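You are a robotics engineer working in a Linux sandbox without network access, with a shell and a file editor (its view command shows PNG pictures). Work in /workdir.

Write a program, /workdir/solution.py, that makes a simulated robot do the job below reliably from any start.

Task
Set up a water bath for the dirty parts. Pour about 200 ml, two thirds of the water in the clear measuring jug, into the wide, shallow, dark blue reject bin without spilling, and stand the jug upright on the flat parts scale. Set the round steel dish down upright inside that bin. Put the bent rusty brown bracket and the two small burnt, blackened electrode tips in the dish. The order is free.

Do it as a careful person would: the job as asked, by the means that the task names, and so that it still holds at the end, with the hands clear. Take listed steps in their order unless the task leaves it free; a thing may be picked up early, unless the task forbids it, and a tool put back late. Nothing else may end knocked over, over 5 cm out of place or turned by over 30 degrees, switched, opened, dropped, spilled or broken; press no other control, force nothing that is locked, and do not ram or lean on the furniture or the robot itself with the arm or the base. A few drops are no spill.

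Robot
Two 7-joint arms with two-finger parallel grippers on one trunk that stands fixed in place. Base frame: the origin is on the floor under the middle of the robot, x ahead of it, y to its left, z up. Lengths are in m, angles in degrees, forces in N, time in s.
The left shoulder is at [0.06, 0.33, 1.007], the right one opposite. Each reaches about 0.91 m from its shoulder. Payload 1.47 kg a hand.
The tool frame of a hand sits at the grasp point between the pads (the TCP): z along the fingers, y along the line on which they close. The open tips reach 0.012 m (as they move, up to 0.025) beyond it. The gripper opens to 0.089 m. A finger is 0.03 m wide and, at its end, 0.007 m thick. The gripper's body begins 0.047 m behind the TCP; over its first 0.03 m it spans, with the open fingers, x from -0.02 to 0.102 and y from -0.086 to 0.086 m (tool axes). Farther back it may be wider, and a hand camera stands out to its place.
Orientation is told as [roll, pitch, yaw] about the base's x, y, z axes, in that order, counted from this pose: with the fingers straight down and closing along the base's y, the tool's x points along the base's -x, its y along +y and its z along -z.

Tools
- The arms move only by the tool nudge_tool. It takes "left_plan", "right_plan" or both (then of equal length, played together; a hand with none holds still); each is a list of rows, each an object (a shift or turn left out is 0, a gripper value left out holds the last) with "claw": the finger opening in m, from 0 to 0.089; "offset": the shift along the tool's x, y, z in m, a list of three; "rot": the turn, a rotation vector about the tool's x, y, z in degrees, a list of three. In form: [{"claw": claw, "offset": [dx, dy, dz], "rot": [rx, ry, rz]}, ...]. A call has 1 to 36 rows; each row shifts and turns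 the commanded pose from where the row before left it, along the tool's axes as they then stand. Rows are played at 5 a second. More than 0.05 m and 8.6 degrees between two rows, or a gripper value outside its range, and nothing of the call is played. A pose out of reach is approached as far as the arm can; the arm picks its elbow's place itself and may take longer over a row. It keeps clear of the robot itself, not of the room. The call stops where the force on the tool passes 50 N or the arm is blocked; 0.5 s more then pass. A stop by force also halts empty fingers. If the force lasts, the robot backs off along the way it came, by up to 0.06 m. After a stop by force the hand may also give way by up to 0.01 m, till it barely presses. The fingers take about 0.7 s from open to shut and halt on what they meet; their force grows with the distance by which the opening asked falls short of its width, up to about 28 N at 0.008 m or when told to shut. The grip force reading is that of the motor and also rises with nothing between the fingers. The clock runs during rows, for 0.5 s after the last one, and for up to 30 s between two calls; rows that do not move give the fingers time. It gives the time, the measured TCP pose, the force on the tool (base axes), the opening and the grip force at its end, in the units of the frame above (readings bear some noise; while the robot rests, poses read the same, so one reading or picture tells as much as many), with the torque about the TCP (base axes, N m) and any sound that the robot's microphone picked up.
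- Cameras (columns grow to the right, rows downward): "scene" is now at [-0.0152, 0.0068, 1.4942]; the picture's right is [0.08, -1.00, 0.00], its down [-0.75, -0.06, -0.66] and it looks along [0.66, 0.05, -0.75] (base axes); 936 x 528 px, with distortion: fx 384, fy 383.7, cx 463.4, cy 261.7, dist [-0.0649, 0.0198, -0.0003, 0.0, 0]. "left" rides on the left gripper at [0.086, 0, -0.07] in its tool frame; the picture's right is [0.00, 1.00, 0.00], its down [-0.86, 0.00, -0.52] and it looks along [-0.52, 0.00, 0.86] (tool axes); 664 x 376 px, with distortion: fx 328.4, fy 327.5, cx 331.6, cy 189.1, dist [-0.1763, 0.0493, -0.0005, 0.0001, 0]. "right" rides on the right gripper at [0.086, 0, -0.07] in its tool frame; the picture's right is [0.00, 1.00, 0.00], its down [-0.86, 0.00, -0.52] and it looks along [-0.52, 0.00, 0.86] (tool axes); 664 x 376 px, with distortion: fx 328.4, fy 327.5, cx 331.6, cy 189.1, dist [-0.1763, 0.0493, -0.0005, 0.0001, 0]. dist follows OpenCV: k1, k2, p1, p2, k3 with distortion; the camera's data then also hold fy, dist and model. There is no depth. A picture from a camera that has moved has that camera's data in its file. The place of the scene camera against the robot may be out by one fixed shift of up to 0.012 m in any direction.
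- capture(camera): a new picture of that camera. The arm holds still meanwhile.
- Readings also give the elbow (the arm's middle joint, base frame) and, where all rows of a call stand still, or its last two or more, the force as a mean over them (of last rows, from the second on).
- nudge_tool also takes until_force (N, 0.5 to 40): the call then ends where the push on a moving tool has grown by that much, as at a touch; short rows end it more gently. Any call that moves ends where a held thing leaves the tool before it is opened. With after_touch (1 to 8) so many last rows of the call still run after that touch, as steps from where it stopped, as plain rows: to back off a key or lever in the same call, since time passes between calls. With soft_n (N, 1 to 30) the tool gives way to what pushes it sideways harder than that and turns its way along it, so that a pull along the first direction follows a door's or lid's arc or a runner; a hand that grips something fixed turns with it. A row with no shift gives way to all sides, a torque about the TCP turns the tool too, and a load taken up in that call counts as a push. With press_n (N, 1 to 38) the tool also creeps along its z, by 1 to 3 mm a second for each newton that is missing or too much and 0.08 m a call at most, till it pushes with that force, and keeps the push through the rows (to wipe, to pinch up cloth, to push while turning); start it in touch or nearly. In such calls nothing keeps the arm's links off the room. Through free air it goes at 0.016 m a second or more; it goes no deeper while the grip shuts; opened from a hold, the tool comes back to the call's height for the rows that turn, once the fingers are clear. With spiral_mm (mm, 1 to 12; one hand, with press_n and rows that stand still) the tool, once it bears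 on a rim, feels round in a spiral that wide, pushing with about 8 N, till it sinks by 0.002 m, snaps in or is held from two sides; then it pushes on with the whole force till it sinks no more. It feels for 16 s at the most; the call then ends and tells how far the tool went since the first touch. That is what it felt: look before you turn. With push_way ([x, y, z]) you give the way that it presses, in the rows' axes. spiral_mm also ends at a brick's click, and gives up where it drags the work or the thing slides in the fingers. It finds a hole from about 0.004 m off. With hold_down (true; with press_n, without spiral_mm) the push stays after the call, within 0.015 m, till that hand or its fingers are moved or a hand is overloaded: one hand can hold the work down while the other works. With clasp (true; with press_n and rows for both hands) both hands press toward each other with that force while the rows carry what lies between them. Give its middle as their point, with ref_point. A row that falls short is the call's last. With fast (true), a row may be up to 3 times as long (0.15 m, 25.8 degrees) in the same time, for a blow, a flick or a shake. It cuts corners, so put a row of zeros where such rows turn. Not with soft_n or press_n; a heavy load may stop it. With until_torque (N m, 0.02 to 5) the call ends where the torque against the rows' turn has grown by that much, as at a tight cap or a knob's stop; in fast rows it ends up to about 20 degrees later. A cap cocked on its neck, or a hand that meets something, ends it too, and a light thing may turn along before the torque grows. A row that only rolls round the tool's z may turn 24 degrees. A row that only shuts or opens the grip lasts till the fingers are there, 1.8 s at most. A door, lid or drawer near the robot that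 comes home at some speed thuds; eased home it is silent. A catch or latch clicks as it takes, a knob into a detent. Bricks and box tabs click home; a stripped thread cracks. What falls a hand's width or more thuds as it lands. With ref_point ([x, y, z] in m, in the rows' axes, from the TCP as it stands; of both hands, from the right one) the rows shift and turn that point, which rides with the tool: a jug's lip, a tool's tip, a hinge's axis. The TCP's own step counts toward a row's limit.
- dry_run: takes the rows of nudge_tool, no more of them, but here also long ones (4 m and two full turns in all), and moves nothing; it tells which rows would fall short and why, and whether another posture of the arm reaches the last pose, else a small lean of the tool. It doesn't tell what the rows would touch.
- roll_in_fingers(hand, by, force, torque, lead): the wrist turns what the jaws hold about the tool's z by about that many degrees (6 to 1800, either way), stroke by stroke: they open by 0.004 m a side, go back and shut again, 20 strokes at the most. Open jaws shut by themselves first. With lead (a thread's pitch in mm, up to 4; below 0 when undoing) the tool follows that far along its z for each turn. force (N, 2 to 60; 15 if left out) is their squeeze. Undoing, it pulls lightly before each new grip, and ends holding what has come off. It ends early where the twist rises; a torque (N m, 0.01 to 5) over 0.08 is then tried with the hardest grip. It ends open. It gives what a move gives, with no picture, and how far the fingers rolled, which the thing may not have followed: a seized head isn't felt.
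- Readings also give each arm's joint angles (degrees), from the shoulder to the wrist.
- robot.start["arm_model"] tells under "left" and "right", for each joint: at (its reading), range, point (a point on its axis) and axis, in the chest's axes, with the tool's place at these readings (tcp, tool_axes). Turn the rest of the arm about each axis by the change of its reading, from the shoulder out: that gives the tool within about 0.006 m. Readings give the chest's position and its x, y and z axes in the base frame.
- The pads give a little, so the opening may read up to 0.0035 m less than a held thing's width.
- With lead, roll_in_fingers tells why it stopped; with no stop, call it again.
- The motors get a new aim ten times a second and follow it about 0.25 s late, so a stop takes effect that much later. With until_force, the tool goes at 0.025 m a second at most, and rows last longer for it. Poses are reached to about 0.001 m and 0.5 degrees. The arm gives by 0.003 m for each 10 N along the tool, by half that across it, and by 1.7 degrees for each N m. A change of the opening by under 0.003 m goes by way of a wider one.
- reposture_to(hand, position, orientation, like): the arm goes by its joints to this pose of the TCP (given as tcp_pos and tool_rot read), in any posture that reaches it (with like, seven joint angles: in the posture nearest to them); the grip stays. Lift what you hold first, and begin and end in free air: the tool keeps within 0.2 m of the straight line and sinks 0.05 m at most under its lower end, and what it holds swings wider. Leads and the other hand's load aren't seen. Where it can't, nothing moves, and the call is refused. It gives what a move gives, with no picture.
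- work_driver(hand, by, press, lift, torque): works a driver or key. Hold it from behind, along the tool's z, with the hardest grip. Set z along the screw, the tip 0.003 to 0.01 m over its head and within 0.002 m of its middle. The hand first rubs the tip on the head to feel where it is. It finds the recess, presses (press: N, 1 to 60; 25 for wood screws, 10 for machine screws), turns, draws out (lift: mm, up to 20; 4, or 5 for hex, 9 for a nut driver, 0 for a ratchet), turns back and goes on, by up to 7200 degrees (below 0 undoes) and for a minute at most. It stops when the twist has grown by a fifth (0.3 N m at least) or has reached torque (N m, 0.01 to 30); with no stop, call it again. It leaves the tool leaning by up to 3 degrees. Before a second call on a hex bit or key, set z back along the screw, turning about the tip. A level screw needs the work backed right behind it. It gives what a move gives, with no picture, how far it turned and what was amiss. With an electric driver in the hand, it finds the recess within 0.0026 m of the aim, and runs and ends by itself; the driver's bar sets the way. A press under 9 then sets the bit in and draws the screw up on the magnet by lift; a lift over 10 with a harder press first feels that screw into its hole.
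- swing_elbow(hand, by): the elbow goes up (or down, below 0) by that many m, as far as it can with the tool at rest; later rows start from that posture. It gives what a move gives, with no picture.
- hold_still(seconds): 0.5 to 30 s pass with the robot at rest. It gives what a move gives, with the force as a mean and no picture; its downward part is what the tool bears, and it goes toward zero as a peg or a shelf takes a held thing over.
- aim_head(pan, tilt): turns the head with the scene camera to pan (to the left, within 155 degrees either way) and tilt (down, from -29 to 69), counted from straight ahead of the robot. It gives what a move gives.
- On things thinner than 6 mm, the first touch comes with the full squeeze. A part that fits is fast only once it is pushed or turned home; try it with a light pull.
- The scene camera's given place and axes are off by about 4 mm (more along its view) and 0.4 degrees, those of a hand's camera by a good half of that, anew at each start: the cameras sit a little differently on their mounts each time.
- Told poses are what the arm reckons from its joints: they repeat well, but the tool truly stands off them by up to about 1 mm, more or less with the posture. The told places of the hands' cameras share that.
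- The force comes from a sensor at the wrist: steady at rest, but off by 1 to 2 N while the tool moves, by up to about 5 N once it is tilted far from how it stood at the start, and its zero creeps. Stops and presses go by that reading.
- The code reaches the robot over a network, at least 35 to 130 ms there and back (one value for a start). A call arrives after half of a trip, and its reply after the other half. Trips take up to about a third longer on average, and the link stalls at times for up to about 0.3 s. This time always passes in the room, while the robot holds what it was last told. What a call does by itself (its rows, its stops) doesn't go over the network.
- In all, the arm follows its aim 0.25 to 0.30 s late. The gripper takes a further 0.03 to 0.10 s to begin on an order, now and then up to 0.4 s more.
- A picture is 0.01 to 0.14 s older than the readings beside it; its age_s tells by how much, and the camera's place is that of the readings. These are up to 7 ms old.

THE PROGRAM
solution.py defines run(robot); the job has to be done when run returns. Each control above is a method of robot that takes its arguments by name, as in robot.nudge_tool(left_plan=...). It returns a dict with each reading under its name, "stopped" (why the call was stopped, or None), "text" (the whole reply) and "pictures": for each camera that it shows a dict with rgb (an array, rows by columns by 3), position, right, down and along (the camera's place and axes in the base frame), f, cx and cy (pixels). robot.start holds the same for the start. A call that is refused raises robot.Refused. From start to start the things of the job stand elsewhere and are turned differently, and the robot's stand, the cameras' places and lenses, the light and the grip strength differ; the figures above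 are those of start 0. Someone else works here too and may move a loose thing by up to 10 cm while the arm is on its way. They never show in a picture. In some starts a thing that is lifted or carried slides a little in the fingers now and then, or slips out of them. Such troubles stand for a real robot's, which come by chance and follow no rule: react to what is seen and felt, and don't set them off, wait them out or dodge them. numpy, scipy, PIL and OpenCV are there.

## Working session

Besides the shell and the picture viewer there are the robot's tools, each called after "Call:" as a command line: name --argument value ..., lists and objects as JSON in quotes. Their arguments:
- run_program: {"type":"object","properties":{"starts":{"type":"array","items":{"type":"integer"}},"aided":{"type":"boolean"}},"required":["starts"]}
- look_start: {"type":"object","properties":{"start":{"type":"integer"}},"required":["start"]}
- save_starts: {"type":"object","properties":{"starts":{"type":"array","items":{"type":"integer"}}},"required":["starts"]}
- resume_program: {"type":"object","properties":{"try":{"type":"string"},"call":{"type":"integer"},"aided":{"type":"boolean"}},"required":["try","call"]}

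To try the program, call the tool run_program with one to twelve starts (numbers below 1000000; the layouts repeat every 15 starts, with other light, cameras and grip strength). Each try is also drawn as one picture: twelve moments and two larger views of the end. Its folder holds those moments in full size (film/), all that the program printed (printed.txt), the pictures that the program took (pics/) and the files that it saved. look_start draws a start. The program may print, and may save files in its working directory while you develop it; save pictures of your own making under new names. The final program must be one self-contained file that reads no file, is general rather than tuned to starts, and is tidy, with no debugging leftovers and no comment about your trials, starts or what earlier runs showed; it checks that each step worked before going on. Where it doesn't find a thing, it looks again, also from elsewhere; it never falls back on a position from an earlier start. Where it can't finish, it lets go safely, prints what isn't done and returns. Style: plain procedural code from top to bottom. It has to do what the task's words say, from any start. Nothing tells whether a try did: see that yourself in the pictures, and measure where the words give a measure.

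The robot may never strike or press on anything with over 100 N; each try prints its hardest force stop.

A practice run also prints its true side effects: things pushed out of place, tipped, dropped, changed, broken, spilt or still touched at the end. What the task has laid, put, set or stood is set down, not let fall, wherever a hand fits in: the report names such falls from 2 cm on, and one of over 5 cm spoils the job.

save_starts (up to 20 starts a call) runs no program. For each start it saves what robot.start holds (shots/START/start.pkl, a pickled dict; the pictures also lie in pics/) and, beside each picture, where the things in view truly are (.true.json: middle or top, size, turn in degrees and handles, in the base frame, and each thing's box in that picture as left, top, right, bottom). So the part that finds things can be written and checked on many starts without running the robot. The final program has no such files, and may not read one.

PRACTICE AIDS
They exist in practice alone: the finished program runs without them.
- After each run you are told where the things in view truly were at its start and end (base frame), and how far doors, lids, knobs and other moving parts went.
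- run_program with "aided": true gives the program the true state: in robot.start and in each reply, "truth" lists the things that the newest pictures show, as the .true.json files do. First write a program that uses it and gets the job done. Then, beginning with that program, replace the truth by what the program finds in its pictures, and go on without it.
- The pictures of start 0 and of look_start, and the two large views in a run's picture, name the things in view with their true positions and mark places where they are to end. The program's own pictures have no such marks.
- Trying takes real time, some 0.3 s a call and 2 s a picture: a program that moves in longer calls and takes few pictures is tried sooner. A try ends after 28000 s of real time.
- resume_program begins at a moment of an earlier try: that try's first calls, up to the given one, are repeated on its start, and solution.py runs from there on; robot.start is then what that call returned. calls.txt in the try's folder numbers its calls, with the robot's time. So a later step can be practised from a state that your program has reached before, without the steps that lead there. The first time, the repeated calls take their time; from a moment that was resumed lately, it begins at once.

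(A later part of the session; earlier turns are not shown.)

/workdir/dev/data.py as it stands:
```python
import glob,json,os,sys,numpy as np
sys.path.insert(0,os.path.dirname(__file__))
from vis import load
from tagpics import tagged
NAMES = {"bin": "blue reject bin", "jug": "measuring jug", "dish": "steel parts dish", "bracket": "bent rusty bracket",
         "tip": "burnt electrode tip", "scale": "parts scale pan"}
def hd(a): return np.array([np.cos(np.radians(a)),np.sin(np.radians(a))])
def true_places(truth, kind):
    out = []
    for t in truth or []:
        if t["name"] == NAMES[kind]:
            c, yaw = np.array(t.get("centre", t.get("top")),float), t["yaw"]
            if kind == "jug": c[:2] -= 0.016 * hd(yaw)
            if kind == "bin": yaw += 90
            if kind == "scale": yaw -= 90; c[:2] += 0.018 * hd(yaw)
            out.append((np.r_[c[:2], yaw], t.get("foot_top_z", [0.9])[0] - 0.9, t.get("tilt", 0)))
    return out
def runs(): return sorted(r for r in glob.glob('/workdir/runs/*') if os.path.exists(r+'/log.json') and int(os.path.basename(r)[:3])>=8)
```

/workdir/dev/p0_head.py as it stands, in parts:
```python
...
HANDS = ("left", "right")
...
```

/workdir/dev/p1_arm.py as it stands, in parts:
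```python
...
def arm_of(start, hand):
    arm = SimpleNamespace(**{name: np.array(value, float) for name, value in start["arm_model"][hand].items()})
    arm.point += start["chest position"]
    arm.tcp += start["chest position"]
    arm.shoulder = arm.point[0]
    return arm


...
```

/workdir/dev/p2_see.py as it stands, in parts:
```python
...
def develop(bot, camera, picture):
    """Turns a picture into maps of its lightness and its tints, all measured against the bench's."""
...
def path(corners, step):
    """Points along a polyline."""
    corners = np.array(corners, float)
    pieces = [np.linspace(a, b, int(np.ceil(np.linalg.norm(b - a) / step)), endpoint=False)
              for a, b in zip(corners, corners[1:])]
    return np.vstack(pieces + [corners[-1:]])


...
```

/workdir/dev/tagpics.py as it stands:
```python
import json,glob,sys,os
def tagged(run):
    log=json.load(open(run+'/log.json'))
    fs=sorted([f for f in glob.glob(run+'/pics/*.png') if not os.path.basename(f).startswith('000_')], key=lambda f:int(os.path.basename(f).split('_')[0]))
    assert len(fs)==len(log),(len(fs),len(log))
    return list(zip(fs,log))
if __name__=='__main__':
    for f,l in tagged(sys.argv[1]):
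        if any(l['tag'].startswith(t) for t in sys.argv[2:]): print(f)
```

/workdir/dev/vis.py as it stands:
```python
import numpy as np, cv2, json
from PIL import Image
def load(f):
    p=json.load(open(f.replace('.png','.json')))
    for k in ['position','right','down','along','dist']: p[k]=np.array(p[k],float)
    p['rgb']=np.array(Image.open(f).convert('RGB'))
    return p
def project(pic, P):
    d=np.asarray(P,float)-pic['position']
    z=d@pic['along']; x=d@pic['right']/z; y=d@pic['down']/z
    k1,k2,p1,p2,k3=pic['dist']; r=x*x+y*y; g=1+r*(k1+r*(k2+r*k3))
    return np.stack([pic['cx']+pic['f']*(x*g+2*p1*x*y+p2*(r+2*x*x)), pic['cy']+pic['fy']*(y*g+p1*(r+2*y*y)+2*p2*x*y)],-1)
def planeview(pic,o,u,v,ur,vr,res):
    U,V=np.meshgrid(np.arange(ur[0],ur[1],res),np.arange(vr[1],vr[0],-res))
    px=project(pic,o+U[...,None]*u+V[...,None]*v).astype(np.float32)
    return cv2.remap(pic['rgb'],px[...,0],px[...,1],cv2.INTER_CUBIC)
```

```bash
cd /workdir/dev; cat p4_job.py; cat p9_debug.py; cat build.sh
```

```text
# ---------------------------------------------------------------- the water

def rim_grip(radius, height, slope, around, side, lean):
    """The tool's pose, in a vessel's frame, for pinching its wall."""
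    return turn("z", around) @ shift(radius, 0, height) @ turn("y", slope) @ turn("z", 90 * side) @ pointing(lean)


def tipped(x, y, yaw, tilt):
    """The jug's pose with its lip over (x, y), tipped so far, and all of it just above the bin's rim."""
    sag = JUG_HEIGHT * np.cos(np.radians(tilt)) - (JUG_LIP - JUG_FOOT) * np.sin(np.radians(tilt))
    return standing((x, y, yaw), JUG_CARRY + max(0, sag)) @ turn("y", -tilt) @ shift(JUG_LIP, 0, -JUG_HEIGHT)


def lip_of(pose):
    """The (x, y, yaw, tilt) of an upright jug's lip."""
    return np.r_[apply(pose, [-JUG_LIP, 0, JUG_HEIGHT])[:2], bearing(pose[:3, 0]), 0]


def jug_path(start, goal, grip, fineness=1):
    """Tool poses that take the jug from one (x, y, yaw, tilt) of its lip to another."""
    count = int(fineness * np.max(np.abs(goal - start) / (0.1, 0.1, 25, 15))) + 2
    return [tipped(*lip) @ grip for lip in np.linspace(start, goal, count)]


def plan_pour(bot, hand, start, grip, angles):
    """Picks the lip's place over the bin and the way the jug faces. Gives the cost and (lip, joint angles)."""
    tub, fingers = standing(bot.things["bin"].place), hand_points(0.01)
    options = []
    for yaw, along in product(start[2] + np.arange(-220, 221, 20), (-0.07, -0.035, 0, 0.035, 0.07)):
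        lip = np.r_[apply(tub, [along, 0, 0])[:2] + 0.012 * heading(yaw), yaw, READY_TILT]
        reach = max(stretch(bot.arms[hand], tipped(*lip[:3], tilt) @ grip) for tilt in (READY_TILT, POUR_TILT))
        options.append((abs(yaw - start[2]) / 300 + 60 * along ** 2 + reach, lip))

    def finish(lip):
        pouring = jug_path(lip, np.r_[lip[:3], POUR_TILT], grip)
        if clearance(obstacles(bot, "jug"), apply(pouring[-1], fingers)) < 0.012:
            return np.inf, None
        ready, carrying = follow(bot, hand, jug_path(start, lip, grip), angles)
        if ready is None:
            return np.inf, None
        return max(carrying, follow(bot, hand, pouring, ready)[1]), (lip, ready)

    return cheapest(options, finish, 25)


def plan_stand(bot, hand, start, grip, angles):
    """Picks the way the jug faces on the scale. Gives the cost and (the tool's pose there, the path to above it)."""
    middle = apply(standing(bot.things["scale"].place), [SCALE_PAN, 0, 0])
    options = []
    for yaw in start[2] + np.arange(-220, 221, 20):
        goal = standing((*middle[:2], yaw), SCALE_HEIGHT) @ grip
        above = lifted(bot, hand, goal, JUG_CARRY - SCALE_HEIGHT)
        lip = np.r_[lip_of(above @ np.linalg.inv(grip))[:2], yaw, 0]
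        reach = max(stretch(bot.arms[hand], pose) for pose in (above, goal))
        options.append((abs(yaw - start[2]) / 300 + reach, lip, goal))

    def finish(lip, goal):
        hover = shift(z=0.05) @ goal
        cost = follow(bot, hand, jug_path(start, lip, grip) + [hover], angles)[1]
        return cost, (goal, jug_path(start, lip, grip, 3) + [hover])

    return cheapest(options, finish, 10)


def plan_jug_grip(bot, hand):
    """Picks a pinch on the jug's rim from which the arm can both pour and reach the scale."""
    jug, fingers = bot.things["jug"], hand_points(JUG_OPENING)
    base = standing(jug.place, jug.height)
    options = []
    for around, side, lean in product((-90, -70, -50, 50, 70, 90), (-1, 1), (-15, 0, 15, 30)):
        grip = rim_grip(JUG_RIM - 0.003, JUG_HEIGHT - (0.026 if lean < 20 else 0.02), 4, around, side, lean)
        room = clearance(obstacles(bot, "jug"), apply(base @ grip, fingers))
        options.append((abs(lean) / 100 + 0.5 * (side * around > 0) + crowding(room, 0.02) + shunned(bot, base @ grip)
                        + stretch(bot.arms[hand], shift(z=0.06) @ base @ grip), grip))

    def finish(grip):
        poses = [lifted(bot, hand, base @ grip, height) for height in (0.13, 0.06, 0, 0.06, JUG_CARRY - jug.height)]
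        angles, lifting = follow(bot, hand, poses)
        if angles is None:
            return np.inf, None
        pouring, plan = plan_pour(bot, hand, lip_of(poses[-1] @ np.linalg.inv(grip)), grip, angles)
        if plan is None:
            return np.inf, None
        return lifting + pouring + plan_stand(bot, hand, plan[0], grip, plan[1])[0], grip

    return cheapest(options, finish, 24)


def pour(bot, hand, lip):
    """Takes the jug over the bin and tips it until a third of the water is left. Gives where its lip ends."""
    grip = bot.load.grip
    for _ in range(4):
        start, (lip, _) = lip, chosen(plan_pour(bot, hand, lip, grip, joints(bot, hand)), "pour into the bin")
        move_freely(bot, hand, jug_path(start, lip, grip, 3), speed=0.12, spin=30)
        if not bin_has_moved(bot, hand):
            break
    else:
        raise Trouble("the bin does not stay in one place")
    check_hold(bot)
    brim, steep = np.r_[lip[:3], BRIM_TILT], np.r_[lip[:3], POUR_TILT + max(0, bot.pours - 1)]
    mark = len(bot.load.trail)
    move_freely(bot, hand, jug_path(lip, brim, grip, 3), spin=15)
    move_freely(bot, hand, jug_path(brim, steep, grip, 3), spin=4)
    bot.now = bot.robot.hold_still(seconds=4)
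    bot.water, bot.pours = LEFT_ML, bot.pours + 1
    move_freely(bot, hand, jug_path(steep, lip, grip, 3), spin=15)
    del bot.load.trail[mark:]
    return lip


def stand_jug(bot, hand, lip):
    scale = bot.things["scale"]
    for _ in range(4):
        goal, path = chosen(plan_stand(bot, hand, lip, bot.load.grip, joints(bot, hand)), "reach the scale")
        move_freely(bot, hand, path, speed=0.12, spin=30)
        before, lip = scale.place, lip_of(held_pose(bot))
        if not refind(bot, "scale", [look(bot, hand)], lenience=0.05):
            raise Trouble("the scale is out of sight")
        if apart(before, scale.place) < 0.015:
            return set_down(bot, goal)
    raise Trouble("the scale does not stay in one place")


def serve_jug(bot):
    """Pours, unless that is done, and stands the jug on the scale."""
    for name in ("scale", "bin", "jug"):
        hand = locate(bot, name, "scale", "bin", "jug")
    find_handle(bot, hand)
    grasp(bot, hand, "jug", chosen(plan_jug_grip(bot, hand), "take the jug"), JUG_OPENING, (0.002, 0.012))
    start, height = tool_pose(bot, hand), JUG_CARRY - bot.things["jug"].height
    move_freely(bot, hand, [shift(z=0.015) @ start], speed=0.03)
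    move_freely(bot, hand, [shift(z=0.07) @ start, lifted(bot, hand, start, height)], speed=0.08)
    lip = lip_of(held_pose(bot))
    if bot.water > LEFT_ML + SPARE_ML:
        lip = pour(bot, hand, lip)
    stand_jug(bot, hand, lip)


def jug_is_served(bot):
    """Looks whether the jug stands in the middle of the scale, and reads from the scale how much is left in it."""
    jug, scale = bot.things.get("jug"), bot.things.get("scale")
    if not jug or not scale or jug.on != "scale":
        return False
    hand, seen = take_hand(bot, scale.place), False
    for side in (0, 40, -40):
        view = view_from(bot, hand, apply(standing(scale.place), [0.02, 0, 0]), 0.04, 0.3, 15, side)
        if refind(bot, "scale", [view], lenience=0.05):
            water = (read_display(view, scale) or 0) - JUG_GRAMS
            bot.water = water if 0 < water <= FULL_ML + SPARE_ML else bot.water
            seen |= refind(bot, "jug", [view], lenience=0.05)
            if seen and bot.water == water:
                break
    centred = apart(jug.place, apply(standing(scale.place), [SCALE_PAN, 0, 0])) < 0.03
    return seen and centred and bot.water <= LEFT_ML + SPARE_ML


# ---------------------------------------------------------------- the parts

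def part_hold(width, floor, lean):
    """The tool's pose on a part of this width at the origin, with the finger tips so high above the ground."""
    sin, cos, reach = np.sin(np.radians(lean)), np.cos(np.radians(lean)), finger_reach(width)
    return shift((0.008 + 0.01 * cos - reach) * sin, 0, floor + reach * cos + 0.015 * sin) @ pointing(lean)


def plan_part_grip(bot, hand, name):
    """Picks a hold on a part with which the arm also reaches the dish. Gives the cost and (grip, opening)."""
    part, dish, arm = bot.things[name], bot.things["dish"], bot.arms[hand]
    outward = bearing(part.place[:2] - arm.shoulder[:2])
    over_dish = standing((*dish.place[:2], bearing(dish.place[:2] - arm.shoulder[:2])), dish.height + 0.075)
    if part.kind == "tip":
        ways = [(outward + yaw, PART_SIZE["tip"][0], 0.003, 0) for yaw in range(-120, 121, 15)]
    else:
        ways = [(part.place[2] + yaw, PART_SIZE["bracket"][1], 0.003, 0) for yaw in (0, 180)]
        ways += [(part.place[2] + yaw, BRACKET_HAT, 0.009, 0.6) for yaw in (-90, 90)]
    options = []
    for (yaw, width, floor, dislike), lean, spare in product(ways, (0, 10, 20, 30, 40, 45, 50, 55), (0.028, 0.014)):
        hold = part_hold(width, floor, lean)
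        pose = standing((*part.place[:2], yaw), part.height) @ hold
        points = apply(pose, hand_points(width + spare))
        room = clearance(obstacles(bot, name), points)
        cost = (dislike + (lean / 45) ** 2 + (wrap(yaw - outward) / 150) ** 2 + 0.5 * (spare < 0.02)
                + crowding(room, 0.012) + clutter(bot, np.vstack([points, points + (0, 0, 0.05)])) + shunned(bot, pose)
                + stretch(arm, shift(z=0.04) @ pose) + min(6, stretch(arm, over_dish @ hold)))
        options.append((cost, pose, width + spare))

    def finish(pose, opening):
        cost = follow(bot, hand, [lifted(bot, hand, pose, height) for height in (0.22, 0.06, 0)])[1]
        return cost, (np.linalg.inv(standing(part.place, part.height)) @ pose, opening)

    return cheapest(options, finish)


def plan_carry(bot, hand, goal, yaw, points):
    """Picks the lowest safe way to above the goal, turning by yaw. Gives the cost and (poses, whether all is free)."""
    start, options = tool_pose(bot, hand), []
    ground = apply(start, points)[:, 2].min() - BENCH
    for height in (0.07, 0.1, 0.13, 0.16, 0.19):
        first = lifted(bot, hand, start, max(0, height - ground))
        last = lifted(bot, hand, goal, max(0.06, height - DISH_FLOOR))
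        lean = np.radians(turn_between(turn("z", yaw) @ first, last))
        across = swept(first, last[:3, 3], yaw)
        for k, pose in enumerate(across):
            pose[:3, :3] = pose[:3, :3] @ cv2.Rodrigues(lean * (k + 1) / len(across))[0]
        passed = np.vstack([apply(pose, points) for pose in [first] + across])
        risk = 2 * crowding(clearance(obstacles(bot), passed), 0.02) + clutter(bot, passed) / 2
        path = [shift(z=max(0, 0.05 - ground)) @ start, first, *across, shift(z=0.06) @ goal]
        options.append((6 * height + risk, (path, risk < 0.1)))
    return min(options, key=lambda option: option[0])


def plan_lay(bot, hand):
    """Picks a free spot in the dish. Gives the cost and (the tool's pose there, the way, whether that is free).

    The bracket goes a little to one side, and the tips go side by side next to it."""
    dish, kind, facing = bot.things["dish"], KINDS[bot.load.name], bearing(held_pose(bot)[:3, 0])
    part = apply(np.linalg.inv(bot.load.grip), part_points(kind))
    points = np.vstack([part, hand_points(finger_gap(bot, hand) + RELEASE[kind])])
    if kind == "bracket":
        spots = np.vstack([(0, 0, 0), ring(0.015, 0, 24)])
        dislike = 1.5 * (np.hypot(*spots[:, :2].T) < 0.006)
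    else:
        spots = np.vstack([ring(0.016, 0, 12), ring(0.03, 0, 24), ring(0.036, 0, 30), ring(0.042, 0, 36)])
        along = spots[:, :2] @ heading(bot.things.get("bracket", dish).place[2])
        first = not any(thing.kind == "tip" and thing.on == "dish" for thing in obstacles(bot))
        dislike = first * 2.5 * np.maximum(0, 1 - np.abs(along) / 0.022)
    near = [thing for thing in obstacles(bot) if apart(thing.place, dish.place) < 0.35]
    options = []
    for yaw, tilt in product(range(-180, 181, 15), (0, -10, 10, -20, 20)):
        pose = turn("z", facing + yaw) @ bot.load.grip @ turn("y", tilt)
        middle, lowest = apply(pose, part).mean(0), apply(pose, points)[:, 2].min()
        pose = shift(*(dish.place[:2] - middle[:2]), BENCH + dish.height + DISH_FLOOR - lowest) @ pose
        cost = abs(yaw) / 400 + (tilt / (12 if kind == "bracket" else 24)) ** 2 + stretch(bot.arms[hand], pose)
        if cost < 12:
            costs = dislike + crowding(clearance(near, apply(pose, points) + spots[:, None]), 0.01)
            pose = shift(*spots[costs.argmin()]) @ pose
            options.append((cost + costs.min() + shunned(bot, pose), pose, yaw))

    def finish(pose, yaw):
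        carrying, (path, free) = plan_carry(bot, hand, pose, yaw, points)
        return carrying + follow(bot, hand, path + [pose], joints(bot, hand))[1], (pose, path, free)

    return cheapest(options, finish, 30)


def lay_part(bot, name):
    hand = locate(bot, name, "dish")
    part, dish = bot.things[name], bot.things["dish"]
    if part.on == "dish":
        return
    for other in set(PARTS) & set(bot.things) - {name}:
        if bot.things[other].on != "dish" and apart(bot.things[other].place, part.place) < 0.1:
            if not refind(bot, other, bot.views[-1:]):
                del bot.things[other]
    grip, opening = chosen(plan_part_grip(bot, hand, name), f"take the {name}")
    grasp(bot, hand, name, grip, opening, (0.012, 0.026) if part.kind == "tip" else (0.015, 0.06))
    for _ in range(4):
        goal, path, free = chosen(plan_lay(bot, hand), "reach into the dish")
        move_freely(bot, hand, path, speed=0.15, touch=None if free else 10)
        before = dish.place
        if not refind(bot, "dish", [look(bot, hand)], lenience=0.05):
            raise Trouble("the dish is out of sight")
        if apart(before, dish.place) < 0.012:
            return set_down(bot, shift(*(dish.place - before)[:2]) @ goal)
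    raise Trouble("the dish does not stay in one place")


def part_is_laid(bot, name):
    """Looks into the dish, from other sides too if the part should be there but does not show."""
    hand = locate(bot, "dish", name)
    part, dish = bot.things.get(name), bot.things["dish"]
    if not part or part.on != "dish":
        return False
    for side in (0, 60, -60):
        view = view_from(bot, hand, dish.place, 0.02, 0.25, 10, side) if side else bot.views[-1]
        if refind(bot, name, [view], 0.02) or refind(bot, name, [view], 0.11):
            return part.on == "dish"
    del bot.things[name]
    return False


# ---------------------------------------------------------------- the dish

def plan_dish_down(bot, hand, start, grip, angles):
    """Picks the dish's place in the bin. Gives the cost and (the tool's pose there, the path to above it)."""
    tub, fingers = bot.things["bin"], hand_points(finger_gap(bot, hand) + RELEASE["dish"] if bot.load else 0.022)
    height = max(0, BENCH + DISH_CARRY - start[2, 3])
    rising = [lifted(bot, hand, start @ grip, part) for part in (min(0.06, height), height)]
    options = []
    for along, yaw in product((-0.05, -0.025, 0, 0.025, 0.05), range(-200, 201, 10)):
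        goal = standing((*apply(standing(tub.place), [along, 0, 0])[:2], bearing(start[:3, 0]) + yaw), BIN_FLOOR)
        above = shift(z=DISH_CARRY - BIN_FLOOR) @ goal
        options.append((100 * along ** 2 + abs(yaw) / 400 + crowding(clearance([tub], apply(goal @ grip, fingers)), 0.02)
                        + stretch(bot.arms[hand], above @ grip) + shunned(bot, goal @ grip), goal @ grip, above, yaw))

    def finish(goal, above, yaw):
        path = rising + [pose @ grip for pose in swept(rising[-1] @ np.linalg.inv(grip), above[:3, 3], yaw)]
        return follow(bot, hand, path + [goal], angles)[1], (goal, path)

    return cheapest(options, finish, 12)


def plan_dish_grip(bot, hand):
    """Picks a pinch on the dish's rim with which the hand also fits into the bin."""
    dish, fingers = bot.things["dish"], hand_points(DISH_OPENING)
    base = standing(dish.place, dish.height)
    options = []
    for around, side, lean in product(range(0, 360, 15), (-1, 1), (0, 15, 30)):
        grip = rim_grip(DISH_RIM - 0.003, DISH_HEIGHT - (0.004 if lean < 20 else 0), 20, around, side, lean)
        points = apply(base @ grip, fingers)
        options.append((lean / 60 + crowding(clearance(obstacles(bot, "dish"), points), 0.012)
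                        + clutter(bot, points) / 2 + shunned(bot, base @ grip)
                        + stretch(bot.arms[hand], lifted(bot, hand, base @ grip, DISH_CARRY)), grip))

    def finish(grip):
        angles, taking = follow(bot, hand, [lifted(bot, hand, base @ grip, height) for height in (0.22, 0.06, 0)])
        if angles is None:
            return np.inf, None
        return taking + plan_dish_down(bot, hand, base, grip, angles)[0], grip

    return cheapest(options, finish, 40)


def place_dish(bot):
    for name in ("bin", "dish"):
        hand = locate(bot, name, "bin", "dish")
    if bot.things["dish"].on == "bin":
        return
    grasp(bot, hand, "dish", chosen(plan_dish_grip(bot, hand), "take the dish"), DISH_OPENING, (0.001, 0.012), 0.04)
    move_freely(bot, hand, [shift(z=0.015) @ tool_pose(bot, hand)], speed=0.03)
    for _ in range(4):
        plan = plan_dish_down(bot, hand, held_pose(bot), bot.load.grip, joints(bot, hand))
        goal, path = chosen(plan, "reach into the bin")
        move_freely(bot, hand, path, speed=0.12, spin=30)
        if not bin_has_moved(bot, hand):
            return set_down(bot, goal)
    raise Trouble("the bin does not stay in one place")


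def dish_is_placed(bot):
    if "dish" in bot.things and bot.things["dish"].on == "bin":
        locate(bot, "dish")
    return "dish" in bot.things and bot.things["dish"].on == "bin"


# ---------------------------------------------------------------- the job

def achieve(bot, check, act, *names):
    """Looks and acts in turn until the check passes. After trouble, what is held is first put back."""
    for tries_left in range(TRIES, -1, -1):
        try:
            if check(bot, *names):
                return True
            if tries_left:
                act(bot, *names)
        except (Trouble, bot.robot.Refused) as trouble:
            print(f"Trouble: {trouble}.")
            let_go(bot)
            if isinstance(trouble, Missing):
                break
    return False


def run(robot):
    bot = SimpleNamespace(robot=robot, now=robot.start, arms={hand: arm_of(robot.start, hand) for hand in HANDS},
                          views=[], casts={camera: [] for camera in ("scene", *HANDS)},
                          unseen=np.ones(SPACE.shape[:3], bool), clutter=np.zeros(SPACE.shape[:3], bool),
                          things={}, misses=[], load=None, water=FULL_ML, pours=0)
    steps = {"pour the water and stand the jug on the scale": (jug_is_served, serve_jug),
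             **{f"put the {name} in the dish": (part_is_laid, lay_part, name) for name in PARTS},
             "set the dish in the bin": (dish_is_placed, place_dish)}
    achieve(bot, lambda bot: bot.things, survey)
    for step in steps.values():
        achieve(bot, *step)
    undone = [aim for aim, step in steps.items() if not achieve(bot, *step)]
    undone += [f"take the {hand} hand away" for hand in HANDS if not achieve(bot, is_parked, park, hand)]
    print("Not done: " + "; ".join(undone) + "." if undone else "The water bath is set up.")


# ---------------------------------------------------------------- DEBUG TAIL (development only)
import json, time, traceback, sys as _sys
_NAMES = {"bin": "blue reject bin", "jug": "measuring jug", "dish": "steel parts dish", "bracket": "bent rusty bracket",
          "tip": "burnt electrode tip", "scale": "parts scale pan"}
_LOG, _S = [], SimpleNamespace(bot=None, truth=None, fits=None)
np.set_printoptions(precision=3, suppress=True, linewidth=200)
def _true(truth, kind):
    out = []
    for t in truth or []:
        if t["name"] == _NAMES[kind]:
            c, yaw = np.array(t.get("centre", t.get("top")), float), t["yaw"]
            if kind == "jug": c[:2] -= 0.016 * heading(yaw)
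            if kind == "bin": yaw += 90
            if kind == "scale": yaw -= 90; c[:2] += 0.018 * heading(yaw)
            out.append((np.r_[c[:2], yaw], t.get("foot_top_z", [0.9])[0] - 0.9, t.get("tilt", 0)))
    return out
def _t(*a):
    with open("trace.txt", "a") as f: print(f"{_S.bot.now['clock']:6.1f}", *a, file=f)
def _err(kind, place):
    c = _true(_S.truth, kind)
    if not c: return ""
    p = min(c, key=lambda p: apart(p[0], place))
    y = f" yaw {wrap(place[2] - p[0][2], 180 if kind in ('bin', 'bracket') else 360):.0f}" if kind not in ("tip", "dish") else ""
    return f"err {1000 * apart(p[0], place):.0f}mm{y}" + (f" TILT {p[2]}" if p[2] > 4 else "")
def look(bot, camera):
    _S.bot = bot
    r = bot.robot.capture(camera=camera)
    _S.truth = r.get("truth")
    tag = _sys._getframe(1).f_code.co_name + "<" + _sys._getframe(2).f_code.co_name
    _LOG.append(dict(camera=camera, tag=tag, truth=r.get("truth"), water=bot.water, load=bot.load.name if bot.load else None,
                     now={k: v for k, v in bot.now.items() if k.startswith(HANDS) or k == "clock"}))
    json.dump(_LOG, open("log.json", "w"))
    view = develop(bot, camera, r["pictures"][camera]); carve(bot, view)
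    bot.views = bot.views[:3] + bot.views[3:][-40:] + [view]
    _t(f"look #{len(_LOG) - 1} {camera} {tag}")
    return bot.views[-1]
def _wrap(name, after):
    inner = globals()[name]
    def outer(*a, **k):
        t = time.process_time()
        r = inner(*a, **k)
        after(r, time.process_time() - t, *a, **k)
        return r
    outer.__name__ = name
    globals()[name] = outer
_wrap("search", lambda r, t, *a, **k: setattr(_S, "fits", r))
_wrap("doubted", lambda r, t, *a, **k: setattr(_S, "fits", r))
def _refind(r, t, bot, name, views, *a, **k):
    th = bot.things[name]
    _t(f"   refind {name} {r} {th.place} on {th.on} {_err(th.kind, th.place)} | " + " ".join(f"{s:.2f}@{1000 * apart(p, th.place):.0f}" for s, p in _S.fits[:4]), f"{t:.1f}s")
_wrap("refind", _refind)
_wrap("survey", lambda r, t, bot: [_t(f"   survey {n} {th.place}", f"{t:.1f}s") for n, th in bot.things.items()])
_wrap("find_handle", lambda r, t, bot, hand: _t("   handle", bot.things["jug"].place, _err("jug", bot.things["jug"].place)))
_wrap("read_display", lambda r, t, *a: _t("   DISPLAY", r))
_wrap("bin_has_moved", lambda r, t, *a: _t("   bin moved", r))
_wrap("chosen", lambda r, t, plan, aim: aim == "get a close view" or _t(f"   plan {aim}: cost {plan[0]:.2f}"))
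def _state(bot, hand):
    T = tool_pose(bot, hand)
    return f"tcp {T[:3, 3]} z {T[:3, 2].round(2)} gap {finger_gap(bot, hand)} F {bot.now[hand + '_ft_force']} q {np.round(joints(bot, hand)).astype(int).tolist()}"
_wrap("grasp", lambda r, t, bot, hand, name, *a: _t(f"   GRASPED {name}", _state(bot, hand)))
def _move(r, t, bot, hand, poses, **k):
    _S.bot = bot
    if not r or k.get("touch"): _t(f"   move {(bot.now['stopped'] or '').split(': ')[-1][:45]} off {(tool_pose(bot, hand)[:3, 3] - poses[-1][:3, 3]).round(4)}", _state(bot, hand))
_wrap("move", _move)
_wrap("swing", lambda r, t, bot, hand, pose, angles, *a: unlike(tool_pose(bot, hand), pose) < 0.01 or _t("   SWING off", bot.now["stopped"], _state(bot, hand)))
def _lay(r, t, bot, hand):
    if r[1]:
        kind = KINDS[bot.load.name]
        pts = np.vstack([apply(np.linalg.inv(bot.load.grip), part_points(kind)), hand_points(finger_gap(bot, hand) + RELEASE[kind])])
        _t(f"   lay free {r[1][2]} room {clearance(obstacles(bot), apply(r[1][0], pts)):.4f} carry {apply(r[1][1][1], pts)[:, 2].min() - BENCH:.3f} tilt {np.degrees(np.arccos(min(1, (r[1][0] @ np.linalg.inv(bot.load.grip))[2, 2]))):.0f} {t:.1f}s")
_wrap("plan_lay", _lay)
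_wrap("plan_part_grip", lambda r, t, bot, hand, name: r[1] and _t(f"   grip opening {r[1][1]:.3f} clutter {clutter(bot, apply(standing(bot.things[name].place, bot.things[name].height) @ r[1][0], hand_points(r[1][1]))):.2f} {t:.1f}s"))
_wrap("achieve", lambda r, t, bot, check, act, *n: _t(f"== {act.__name__} {n} {r}"))
_wrap("set_fingers", lambda r, t, bot, hand, gap: gap or _t("   shut", finger_gap(bot, hand)))
_let_go = let_go
def let_go(bot):
    _t("!! TROUBLE", repr(_sys.exc_info()[1])[:300])
    _let_go(bot)
_run = run
def run(robot):
    try: _run(robot)
    except Exception: print(traceback.format_exc()[-1200:])
    print("clock", _S.bot.now["clock"], "pictures", len(_LOG), "water", _S.bot.water)
#!/bin/bash
cd /workdir/dev
if [ "$1" = debug ]; then cat p0_head.py p1_arm.py p2_see.py p3_find.py p4_job.py p9_debug.py > ../solution.py
else cat p0_head.py p1_arm.py p2_see.py p3_find.py p4_job.py > ../solution.py; fi
cd ..; python -c "import solution" && python -m pyflakes solution.py 2>/dev/null; wc -l solution.py
```

```bash
cd /workdir; sed -n 1,60p runs/013_start34/trace.txt | cut -c1-220; cat runs/013_start34/printed.txt | head -50
```

```text
  10.9 look #0 scene look_around<survey
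  12.8 look #1 scene look_around<survey
  14.6 look #2 scene look_around<survey
  14.6    survey bin [ 0.692  0.225 -1.125] 7.9s
  14.6    survey scale [ 0.713 -0.325  0.   ] 7.9s
  14.6    survey jug [ 0.649 -0.104  0.   ] 7.9s
  14.6    survey dish [0.613 0.469 0.   ] 7.9s
  14.6    survey bracket [ 0.796  0.464 26.25 ] 7.9s
  14.6    survey first tip [0.605 0.762 0.   ] 7.9s
  14.6    survey second tip [0.64  0.586 0.   ] 7.9s
  14.6 == survey () True
  26.2 look #3 right view_from<close_in
  26.2    refind scale True [ 0.71  -0.326  0.   ] on bench err 2mm yaw 0 | 0.57@0 0.32@46 0.24@103 0.14@102 0.1s
  30.2 look #4 right view_from<close_in
  30.2    refind bin True [ 0.691  0.223 -1.125] on bench err 5mm yaw -0 | 0.80@0 0.53@36 0.43@52 0.40@85 0.1s
  34.4 look #5 right view_from<close_in
  34.4    refind jug True [ 0.647 -0.105  0.   ] on bench err 3mm yaw -15 | 0.72@0 0.20@13 0.17@13 0.17@15 0.0s
  41.4 look #6 right view_from<find_handle
  41.4    refind jug True [ 0.646 -0.105  0.   ] on bench err 3mm yaw -15 | 0.62@0 0.18@13 0.17@26 0.16@13 0.0s
  41.4    refind jug True [ 0.647 -0.105  0.   ] on bench err 3mm yaw -15 | 0.67@0 0.67@0 0.67@0 0.67@0 0.0s
  49.4 look #7 right view_from<find_handle
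  49.4    refind jug True [ 0.649 -0.106  0.   ] on bench err 3mm yaw -15 | 0.67@0 0.20@11 0.14@16 0.12@26 0.0s
  49.4    refind jug True [ 0.648 -0.105  0.   ] on bench err 3mm yaw -15 | 0.64@0 0.64@0 0.64@0 0.64@0 0.1s
  49.4    handle [ 0.648 -0.105 16.   ] err 3mm yaw 1
  49.4    plan take the jug: cost 0.87
  57.6    move  off [-0.001 -0.    -0.002] tcp [ 0.663 -0.16   1.088] z [ 0.46  0.2  -0.86] gap 0.0356 F [0.1, 1.2, 1.4] q [20, 7, -5, 100, 7, 43, -5]
  57.6 look #8 right grasp<outer
  57.6    refind jug True [ 0.647 -0.105 16.   ] on bench err 4mm yaw 1 | 0.68@0 0.68@0 0.68@0 0.68@0 0.0s
  61.4    move  off [-0.    -0.001  0.001] tcp [ 0.662 -0.16   1.026] z [ 0.46  0.2  -0.86] gap 0.0356 F [0.1, 1.4, 1.7] q [14, 9, 1, 108, 7, 33, -5]
  62.6    shut 0.0076
  62.6    GRASPED jug tcp [ 0.662 -0.16   1.025] z [ 0.46  0.19 -0.87] gap 0.0076 F [-0.4, 2.1, 1.4] q [14, 9, 1, 108, 7, 34, -5]
  66.3    plan pour into the bin: cost 0.58
  73.2 look #9 scene bin_has_moved<outer
  73.2    refind bin True [ 0.631  0.225 -1.5  ] on bench err 61mm yaw -0 | 0.45@0 0.39@49 0.35@139 0.34@98 0.1s
  73.2    bin moved True
  73.2    plan pour into the bin: cost 0.14
  76.8 look #10 scene bin_has_moved<outer
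  76.8    refind bin True [ 0.683  0.223 -1.5  ] on bench err 10mm yaw -0 | 0.43@0 0.43@54 0.37@104 0.29@65 0.1s
  76.8    bin moved True
  76.8    plan pour into the bin: cost 0.39
  79.4 look #11 scene bin_has_moved<outer
  79.4    refind bin True [ 0.63   0.226 -1.875] on bench err 63mm yaw -1 | 0.45@0 0.41@66 0.38@49 0.34@62 0.1s
  79.4    bin moved True
  79.4    plan pour into the bin: cost 0.14
  82.2 look #12 scene bin_has_moved<outer
  82.2    refind bin True [ 0.685  0.222 -2.25 ] on bench err 8mm yaw -1 | 0.42@0 0.40@53 0.36@106 0.29@64 0.1s
  82.2    bin moved True
  82.2 !! TROUBLE Trouble('the bin does not stay in one place')
  95.4    move the force on the tool changed by as much as w off [0.    0.    0.009] tcp [ 0.663 -0.159  1.026] z [ 0.46  0.2  -0.86] gap 0.0076 F [0.5, 1.6, -1.5] q [14, 9, 2, 108, 7, 33, -4]
 104.3 look #13 right view_from<close_in
 104.3    refind scale True [ 0.709 -0.326  0.   ] on bench err 2mm yaw 0 | 0.59@0 0.34@8 0.30@49 0.24@106 0.1s
 109.9 look #14 right view_from<close_in
 109.9    refind bin True [ 0.691  0.222 -1.125] on bench err 5mm yaw -0 | 0.82@0 0.57@26 0.42@58 0.39@84 0.1s
 113.3 look #15 right view_from<close_in
 113.3    refind jug True [ 0.651 -0.102 15.649] on bench err 4mm yaw 5 | 0.71@0 0.21@13 0.20@13 0.17@14 0.0s
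 119.5 look #16 right view_from<find_handle
 119.5    refind jug True [ 0.65  -0.102 15.649] on bench err 4mm yaw 5 | 0.63@0 0.19@15 0.17@14 0.13@27 0.0s
 119.5    refind jug True [ 0.651 -0.102 15.649] on bench err 4mm yaw 5 | 0.66@0 0.66@1 0.66@1 0.66@1 0.1s
 127.6 look #17 right view_from<find_handle
 127.6    refind jug True [ 0.653 -0.104 15.649] on bench err 4mm yaw 5 | 0.66@0 0.17@25 0.17@23 0.15@18 0.0s
Trouble: the bin does not stay in one place.
Trouble: the left arm does not reach there.
The water bath is set up.
clock 442.4 pictures 50 water 89
```

```bash
cd /workdir/dev; cat pick.py; cat lib.py; python pick.py 2 1.0 '013_start34:9,10,11,12'
```

```text
import sys,glob
from tagpics import tagged
from PIL import Image
import numpy as np
ims=[]
cols=int(sys.argv[1]); sc=float(sys.argv[2])
for a in sys.argv[3:]:
    run,ks=a.split(':'); T=tagged(glob.glob('/workdir/runs/'+run)[0])
    for k in ks.split(','):
        im=Image.open(T[int(k)][0]).convert('RGB'); ims.append(im.resize((int(664*sc),int(376*sc))))
w,h=ims[0].size
W=Image.new('RGB',(w*cols,h*((len(ims)+cols-1)//cols)))
for k,i in enumerate(ims): W.paste(i,(k%cols*w,k//cols*h))
W.save('/workdir/m.png')
import sys,pickle,time; sys.path.insert(0,'/workdir/dev')
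from data import *
from collections import defaultdict
for _p in ('p0_head','p1_arm','p2_see'): exec(compile(open(f'/workdir/dev/{_p}.py').read(),_p,'exec'))
np.set_printoptions(precision=3,suppress=True,linewidth=200)
def replay(run):
    n=int(run.split('start')[-1])%15
    st=pickle.load(open(f'/workdir/shots/{n}/start.pkl','rb'))
    bot=SimpleNamespace(now=None,things={},views=[],casts=defaultdict(list),arms={h:arm_of(st,h) for h in HANDS})
    for f,l in tagged(run):
        bot.now=l['now']; p=load(f); v=develop(bot,l['camera'],p); v.rgb=p['rgb']; v.file=f; bot.views.append(v)
        yield bot,v,l
def draw(v,looks,pose,im=None,col=(255,0,0)):
    im=v.rgb.copy() if im is None else im
    for w,s,c,P in looks.lines:
        for u in project(v,apply(pose,P))[0]:
            if np.isfinite(u).all() and abs(u).max()<5000: cv2.circle(im,tuple(int(round(float(x))) for x in u),1,col,-1)
    return im
def sheet(ims,cols,out='/workdir/m.png',scale=1):
    from PIL import Image
    h=max(i.shape[0] for i in ims); w=max(i.shape[1] for i in ims)
    W=np.zeros((h*((len(ims)+cols-1)//cols),w*cols,3),np.uint8)
    for k,i in enumerate(ims): W[k//cols*h:k//cols*h+i.shape[0],k%cols*w:k%cols*w+i.shape[1]]=i
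    Image.fromarray(cv2.resize(W,None,fx=scale,fy=scale,interpolation=cv2.INTER_AREA)).save(out)
def cached():
    for v in pickle.load(open('/tmp/views.pkl','rb')):
        for n in('light','red','blue'): setattr(v,n,getattr(v,n).astype(np.float32))
        yield v
def share_seen(v,looks,pose):
    P=np.vstack([l[3] for l in looks.lines]); im=v.light.copy(); im[v.hidden]=np.nan
    return np.isfinite(sample(im,project(v,apply(pose,P)[None])[0])).mean()
```

View /workdir/m.png

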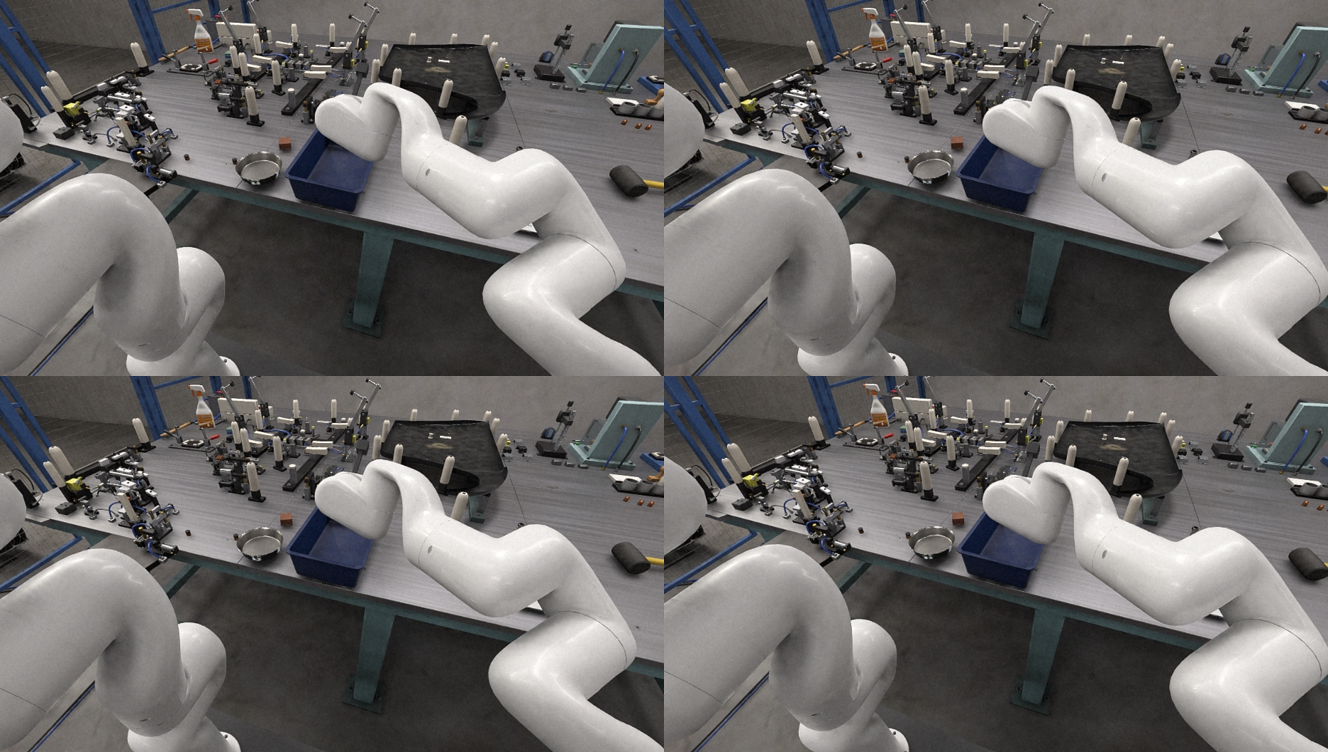

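```bash
cd /workdir/dev; cat data.py tagpics.py; ls /workdir/runs; nproc; free -g | head -2; ls -la /tmp/*.pkl
```

```text
import glob,json,os,sys,numpy as np
sys.path.insert(0,os.path.dirname(__file__))
from vis import load
from tagpics import tagged
NAMES = {"bin": "blue reject bin", "jug": "measuring jug", "dish": "steel parts dish", "bracket": "bent rusty bracket",
         "tip": "burnt electrode tip", "scale": "parts scale pan"}
def hd(a): return np.array([np.cos(np.radians(a)),np.sin(np.radians(a))])
def true_places(truth, kind):
    out = []
    for t in truth or []:
        if t["name"] == NAMES[kind]:
            c, yaw = np.array(t.get("centre", t.get("top")),float), t["yaw"]
            if kind == "jug": c[:2] -= 0.016 * hd(yaw)
            if kind == "bin": yaw += 90
            if kind == "scale": yaw -= 90; c[:2] += 0.018 * hd(yaw)
            out.append((np.r_[c[:2], yaw], t.get("foot_top_z", [0.9])[0] - 0.9, t.get("tilt", 0)))
    return out
def runs(): return sorted(r for r in glob.glob('/workdir/runs/*') if os.path.exists(r+'/log.json') and int(os.path.basename(r)[:3])>=8)
import json,glob,sys,os
def tagged(run):
    log=json.load(open(run+'/log.json'))
    fs=sorted([f for f in glob.glob(run+'/pics/*.png') if not os.path.basename(f).startswith('000_')], key=lambda f:int(os.path.basename(f).split('_')[0]))
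    assert len(fs)==len(log),(len(fs),len(log))
    return list(zip(fs,log))
if __name__=='__main__':
    for f,l in tagged(sys.argv[1]):
        if any(l['tag'].startswith(t) for t in sys.argv[2:]): print(f)
002_start0
003_start11
004_start3
005_start11
006_start3
007_start10
008_start3
009_start13
010_start15
010_start16
010_start17
010_start19
010_start20
010_start21
011_start22
011_start23
012_start15
012_start22
012_start24
012_start25
012_start26
012_start27
012_start29
012_start31
013_start22
013_start27
013_start30
013_start32
013_start33
013_start34
013_start35
013_start36
2
               total        used        free      shared  buff/cache   available
Mem:               3           0           3           0           0           3
-rw-r--r-- 1 agent agent    233931 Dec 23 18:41 /tmp/lcd.pkl
-rw-r--r-- 1 agent agent 217782925 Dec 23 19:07 /tmp/tipsA.pkl
-rw-r--r-- 1 agent agent 282340192 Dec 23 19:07 /tmp/tipsB.pkl
-rw-r--r-- 1 agent agent 399027480 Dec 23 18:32 /tmp/views.pkl
-rw-r--r-- 1 agent agent 401500683 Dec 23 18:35 /tmp/views2.pkl
```

```bash
cd /workdir/dev; rm -f /tmp/tipsA.pkl /tmp/tipsB.pkl /tmp/views2.pkl; cat > bincache.py <<'EOF'
from lib import *
out=[]
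for run in runs():
    if int(os.path.basename(run)[:3])<10: continue
    n=int(run.split('start')[-1])%15
    st=pickle.load(open(f'/workdir/shots/{n}/start.pkl','rb'))
    bot=SimpleNamespace(now=None,things={},views=[],casts=defaultdict(list),arms={h:arm_of(st,h) for h in HANDS})
    T=tagged(run); last=None
    for k,(f,l) in enumerate(T):
        tp=true_places(l['truth'],'bin')
        if tp: last=tp[0][0]
        want=l['tag'].startswith('bin_has_moved') or k in (1,4)
        if not want and k>8: continue
        bot.now=l['now']; p=load(f); v=develop(bot,l['camera'],p)
        if want and last is not None:
            for a in('light','red','blue','bench'): setattr(v,a,getattr(v,a).astype(np.float16))
            v.file=f; v.true=last; v.kind=(l['camera']=='scene', l['tag'].split('<')[0], l['load']); v.fresh=bool(tp)
            out.append(v)
pickle.dump(out,open('/tmp/bins.pkl','wb')); print(len(out))
EOF
time python bincache.py
```

```text
Traceback (most recent call last):
  File "/workdir/dev/bincache.py", line 17, in <module>
    v.file=f; v.true=last; v.kind=(l['camera']=='scene', l['tag'].split('<')[0], l['load']); v.fresh=bool(tp)
                                                                                 ~^^^^^^^^
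KeyError: 'load'

real	0m0.680s
user	0m0.729s
sys	0m0.100s
```

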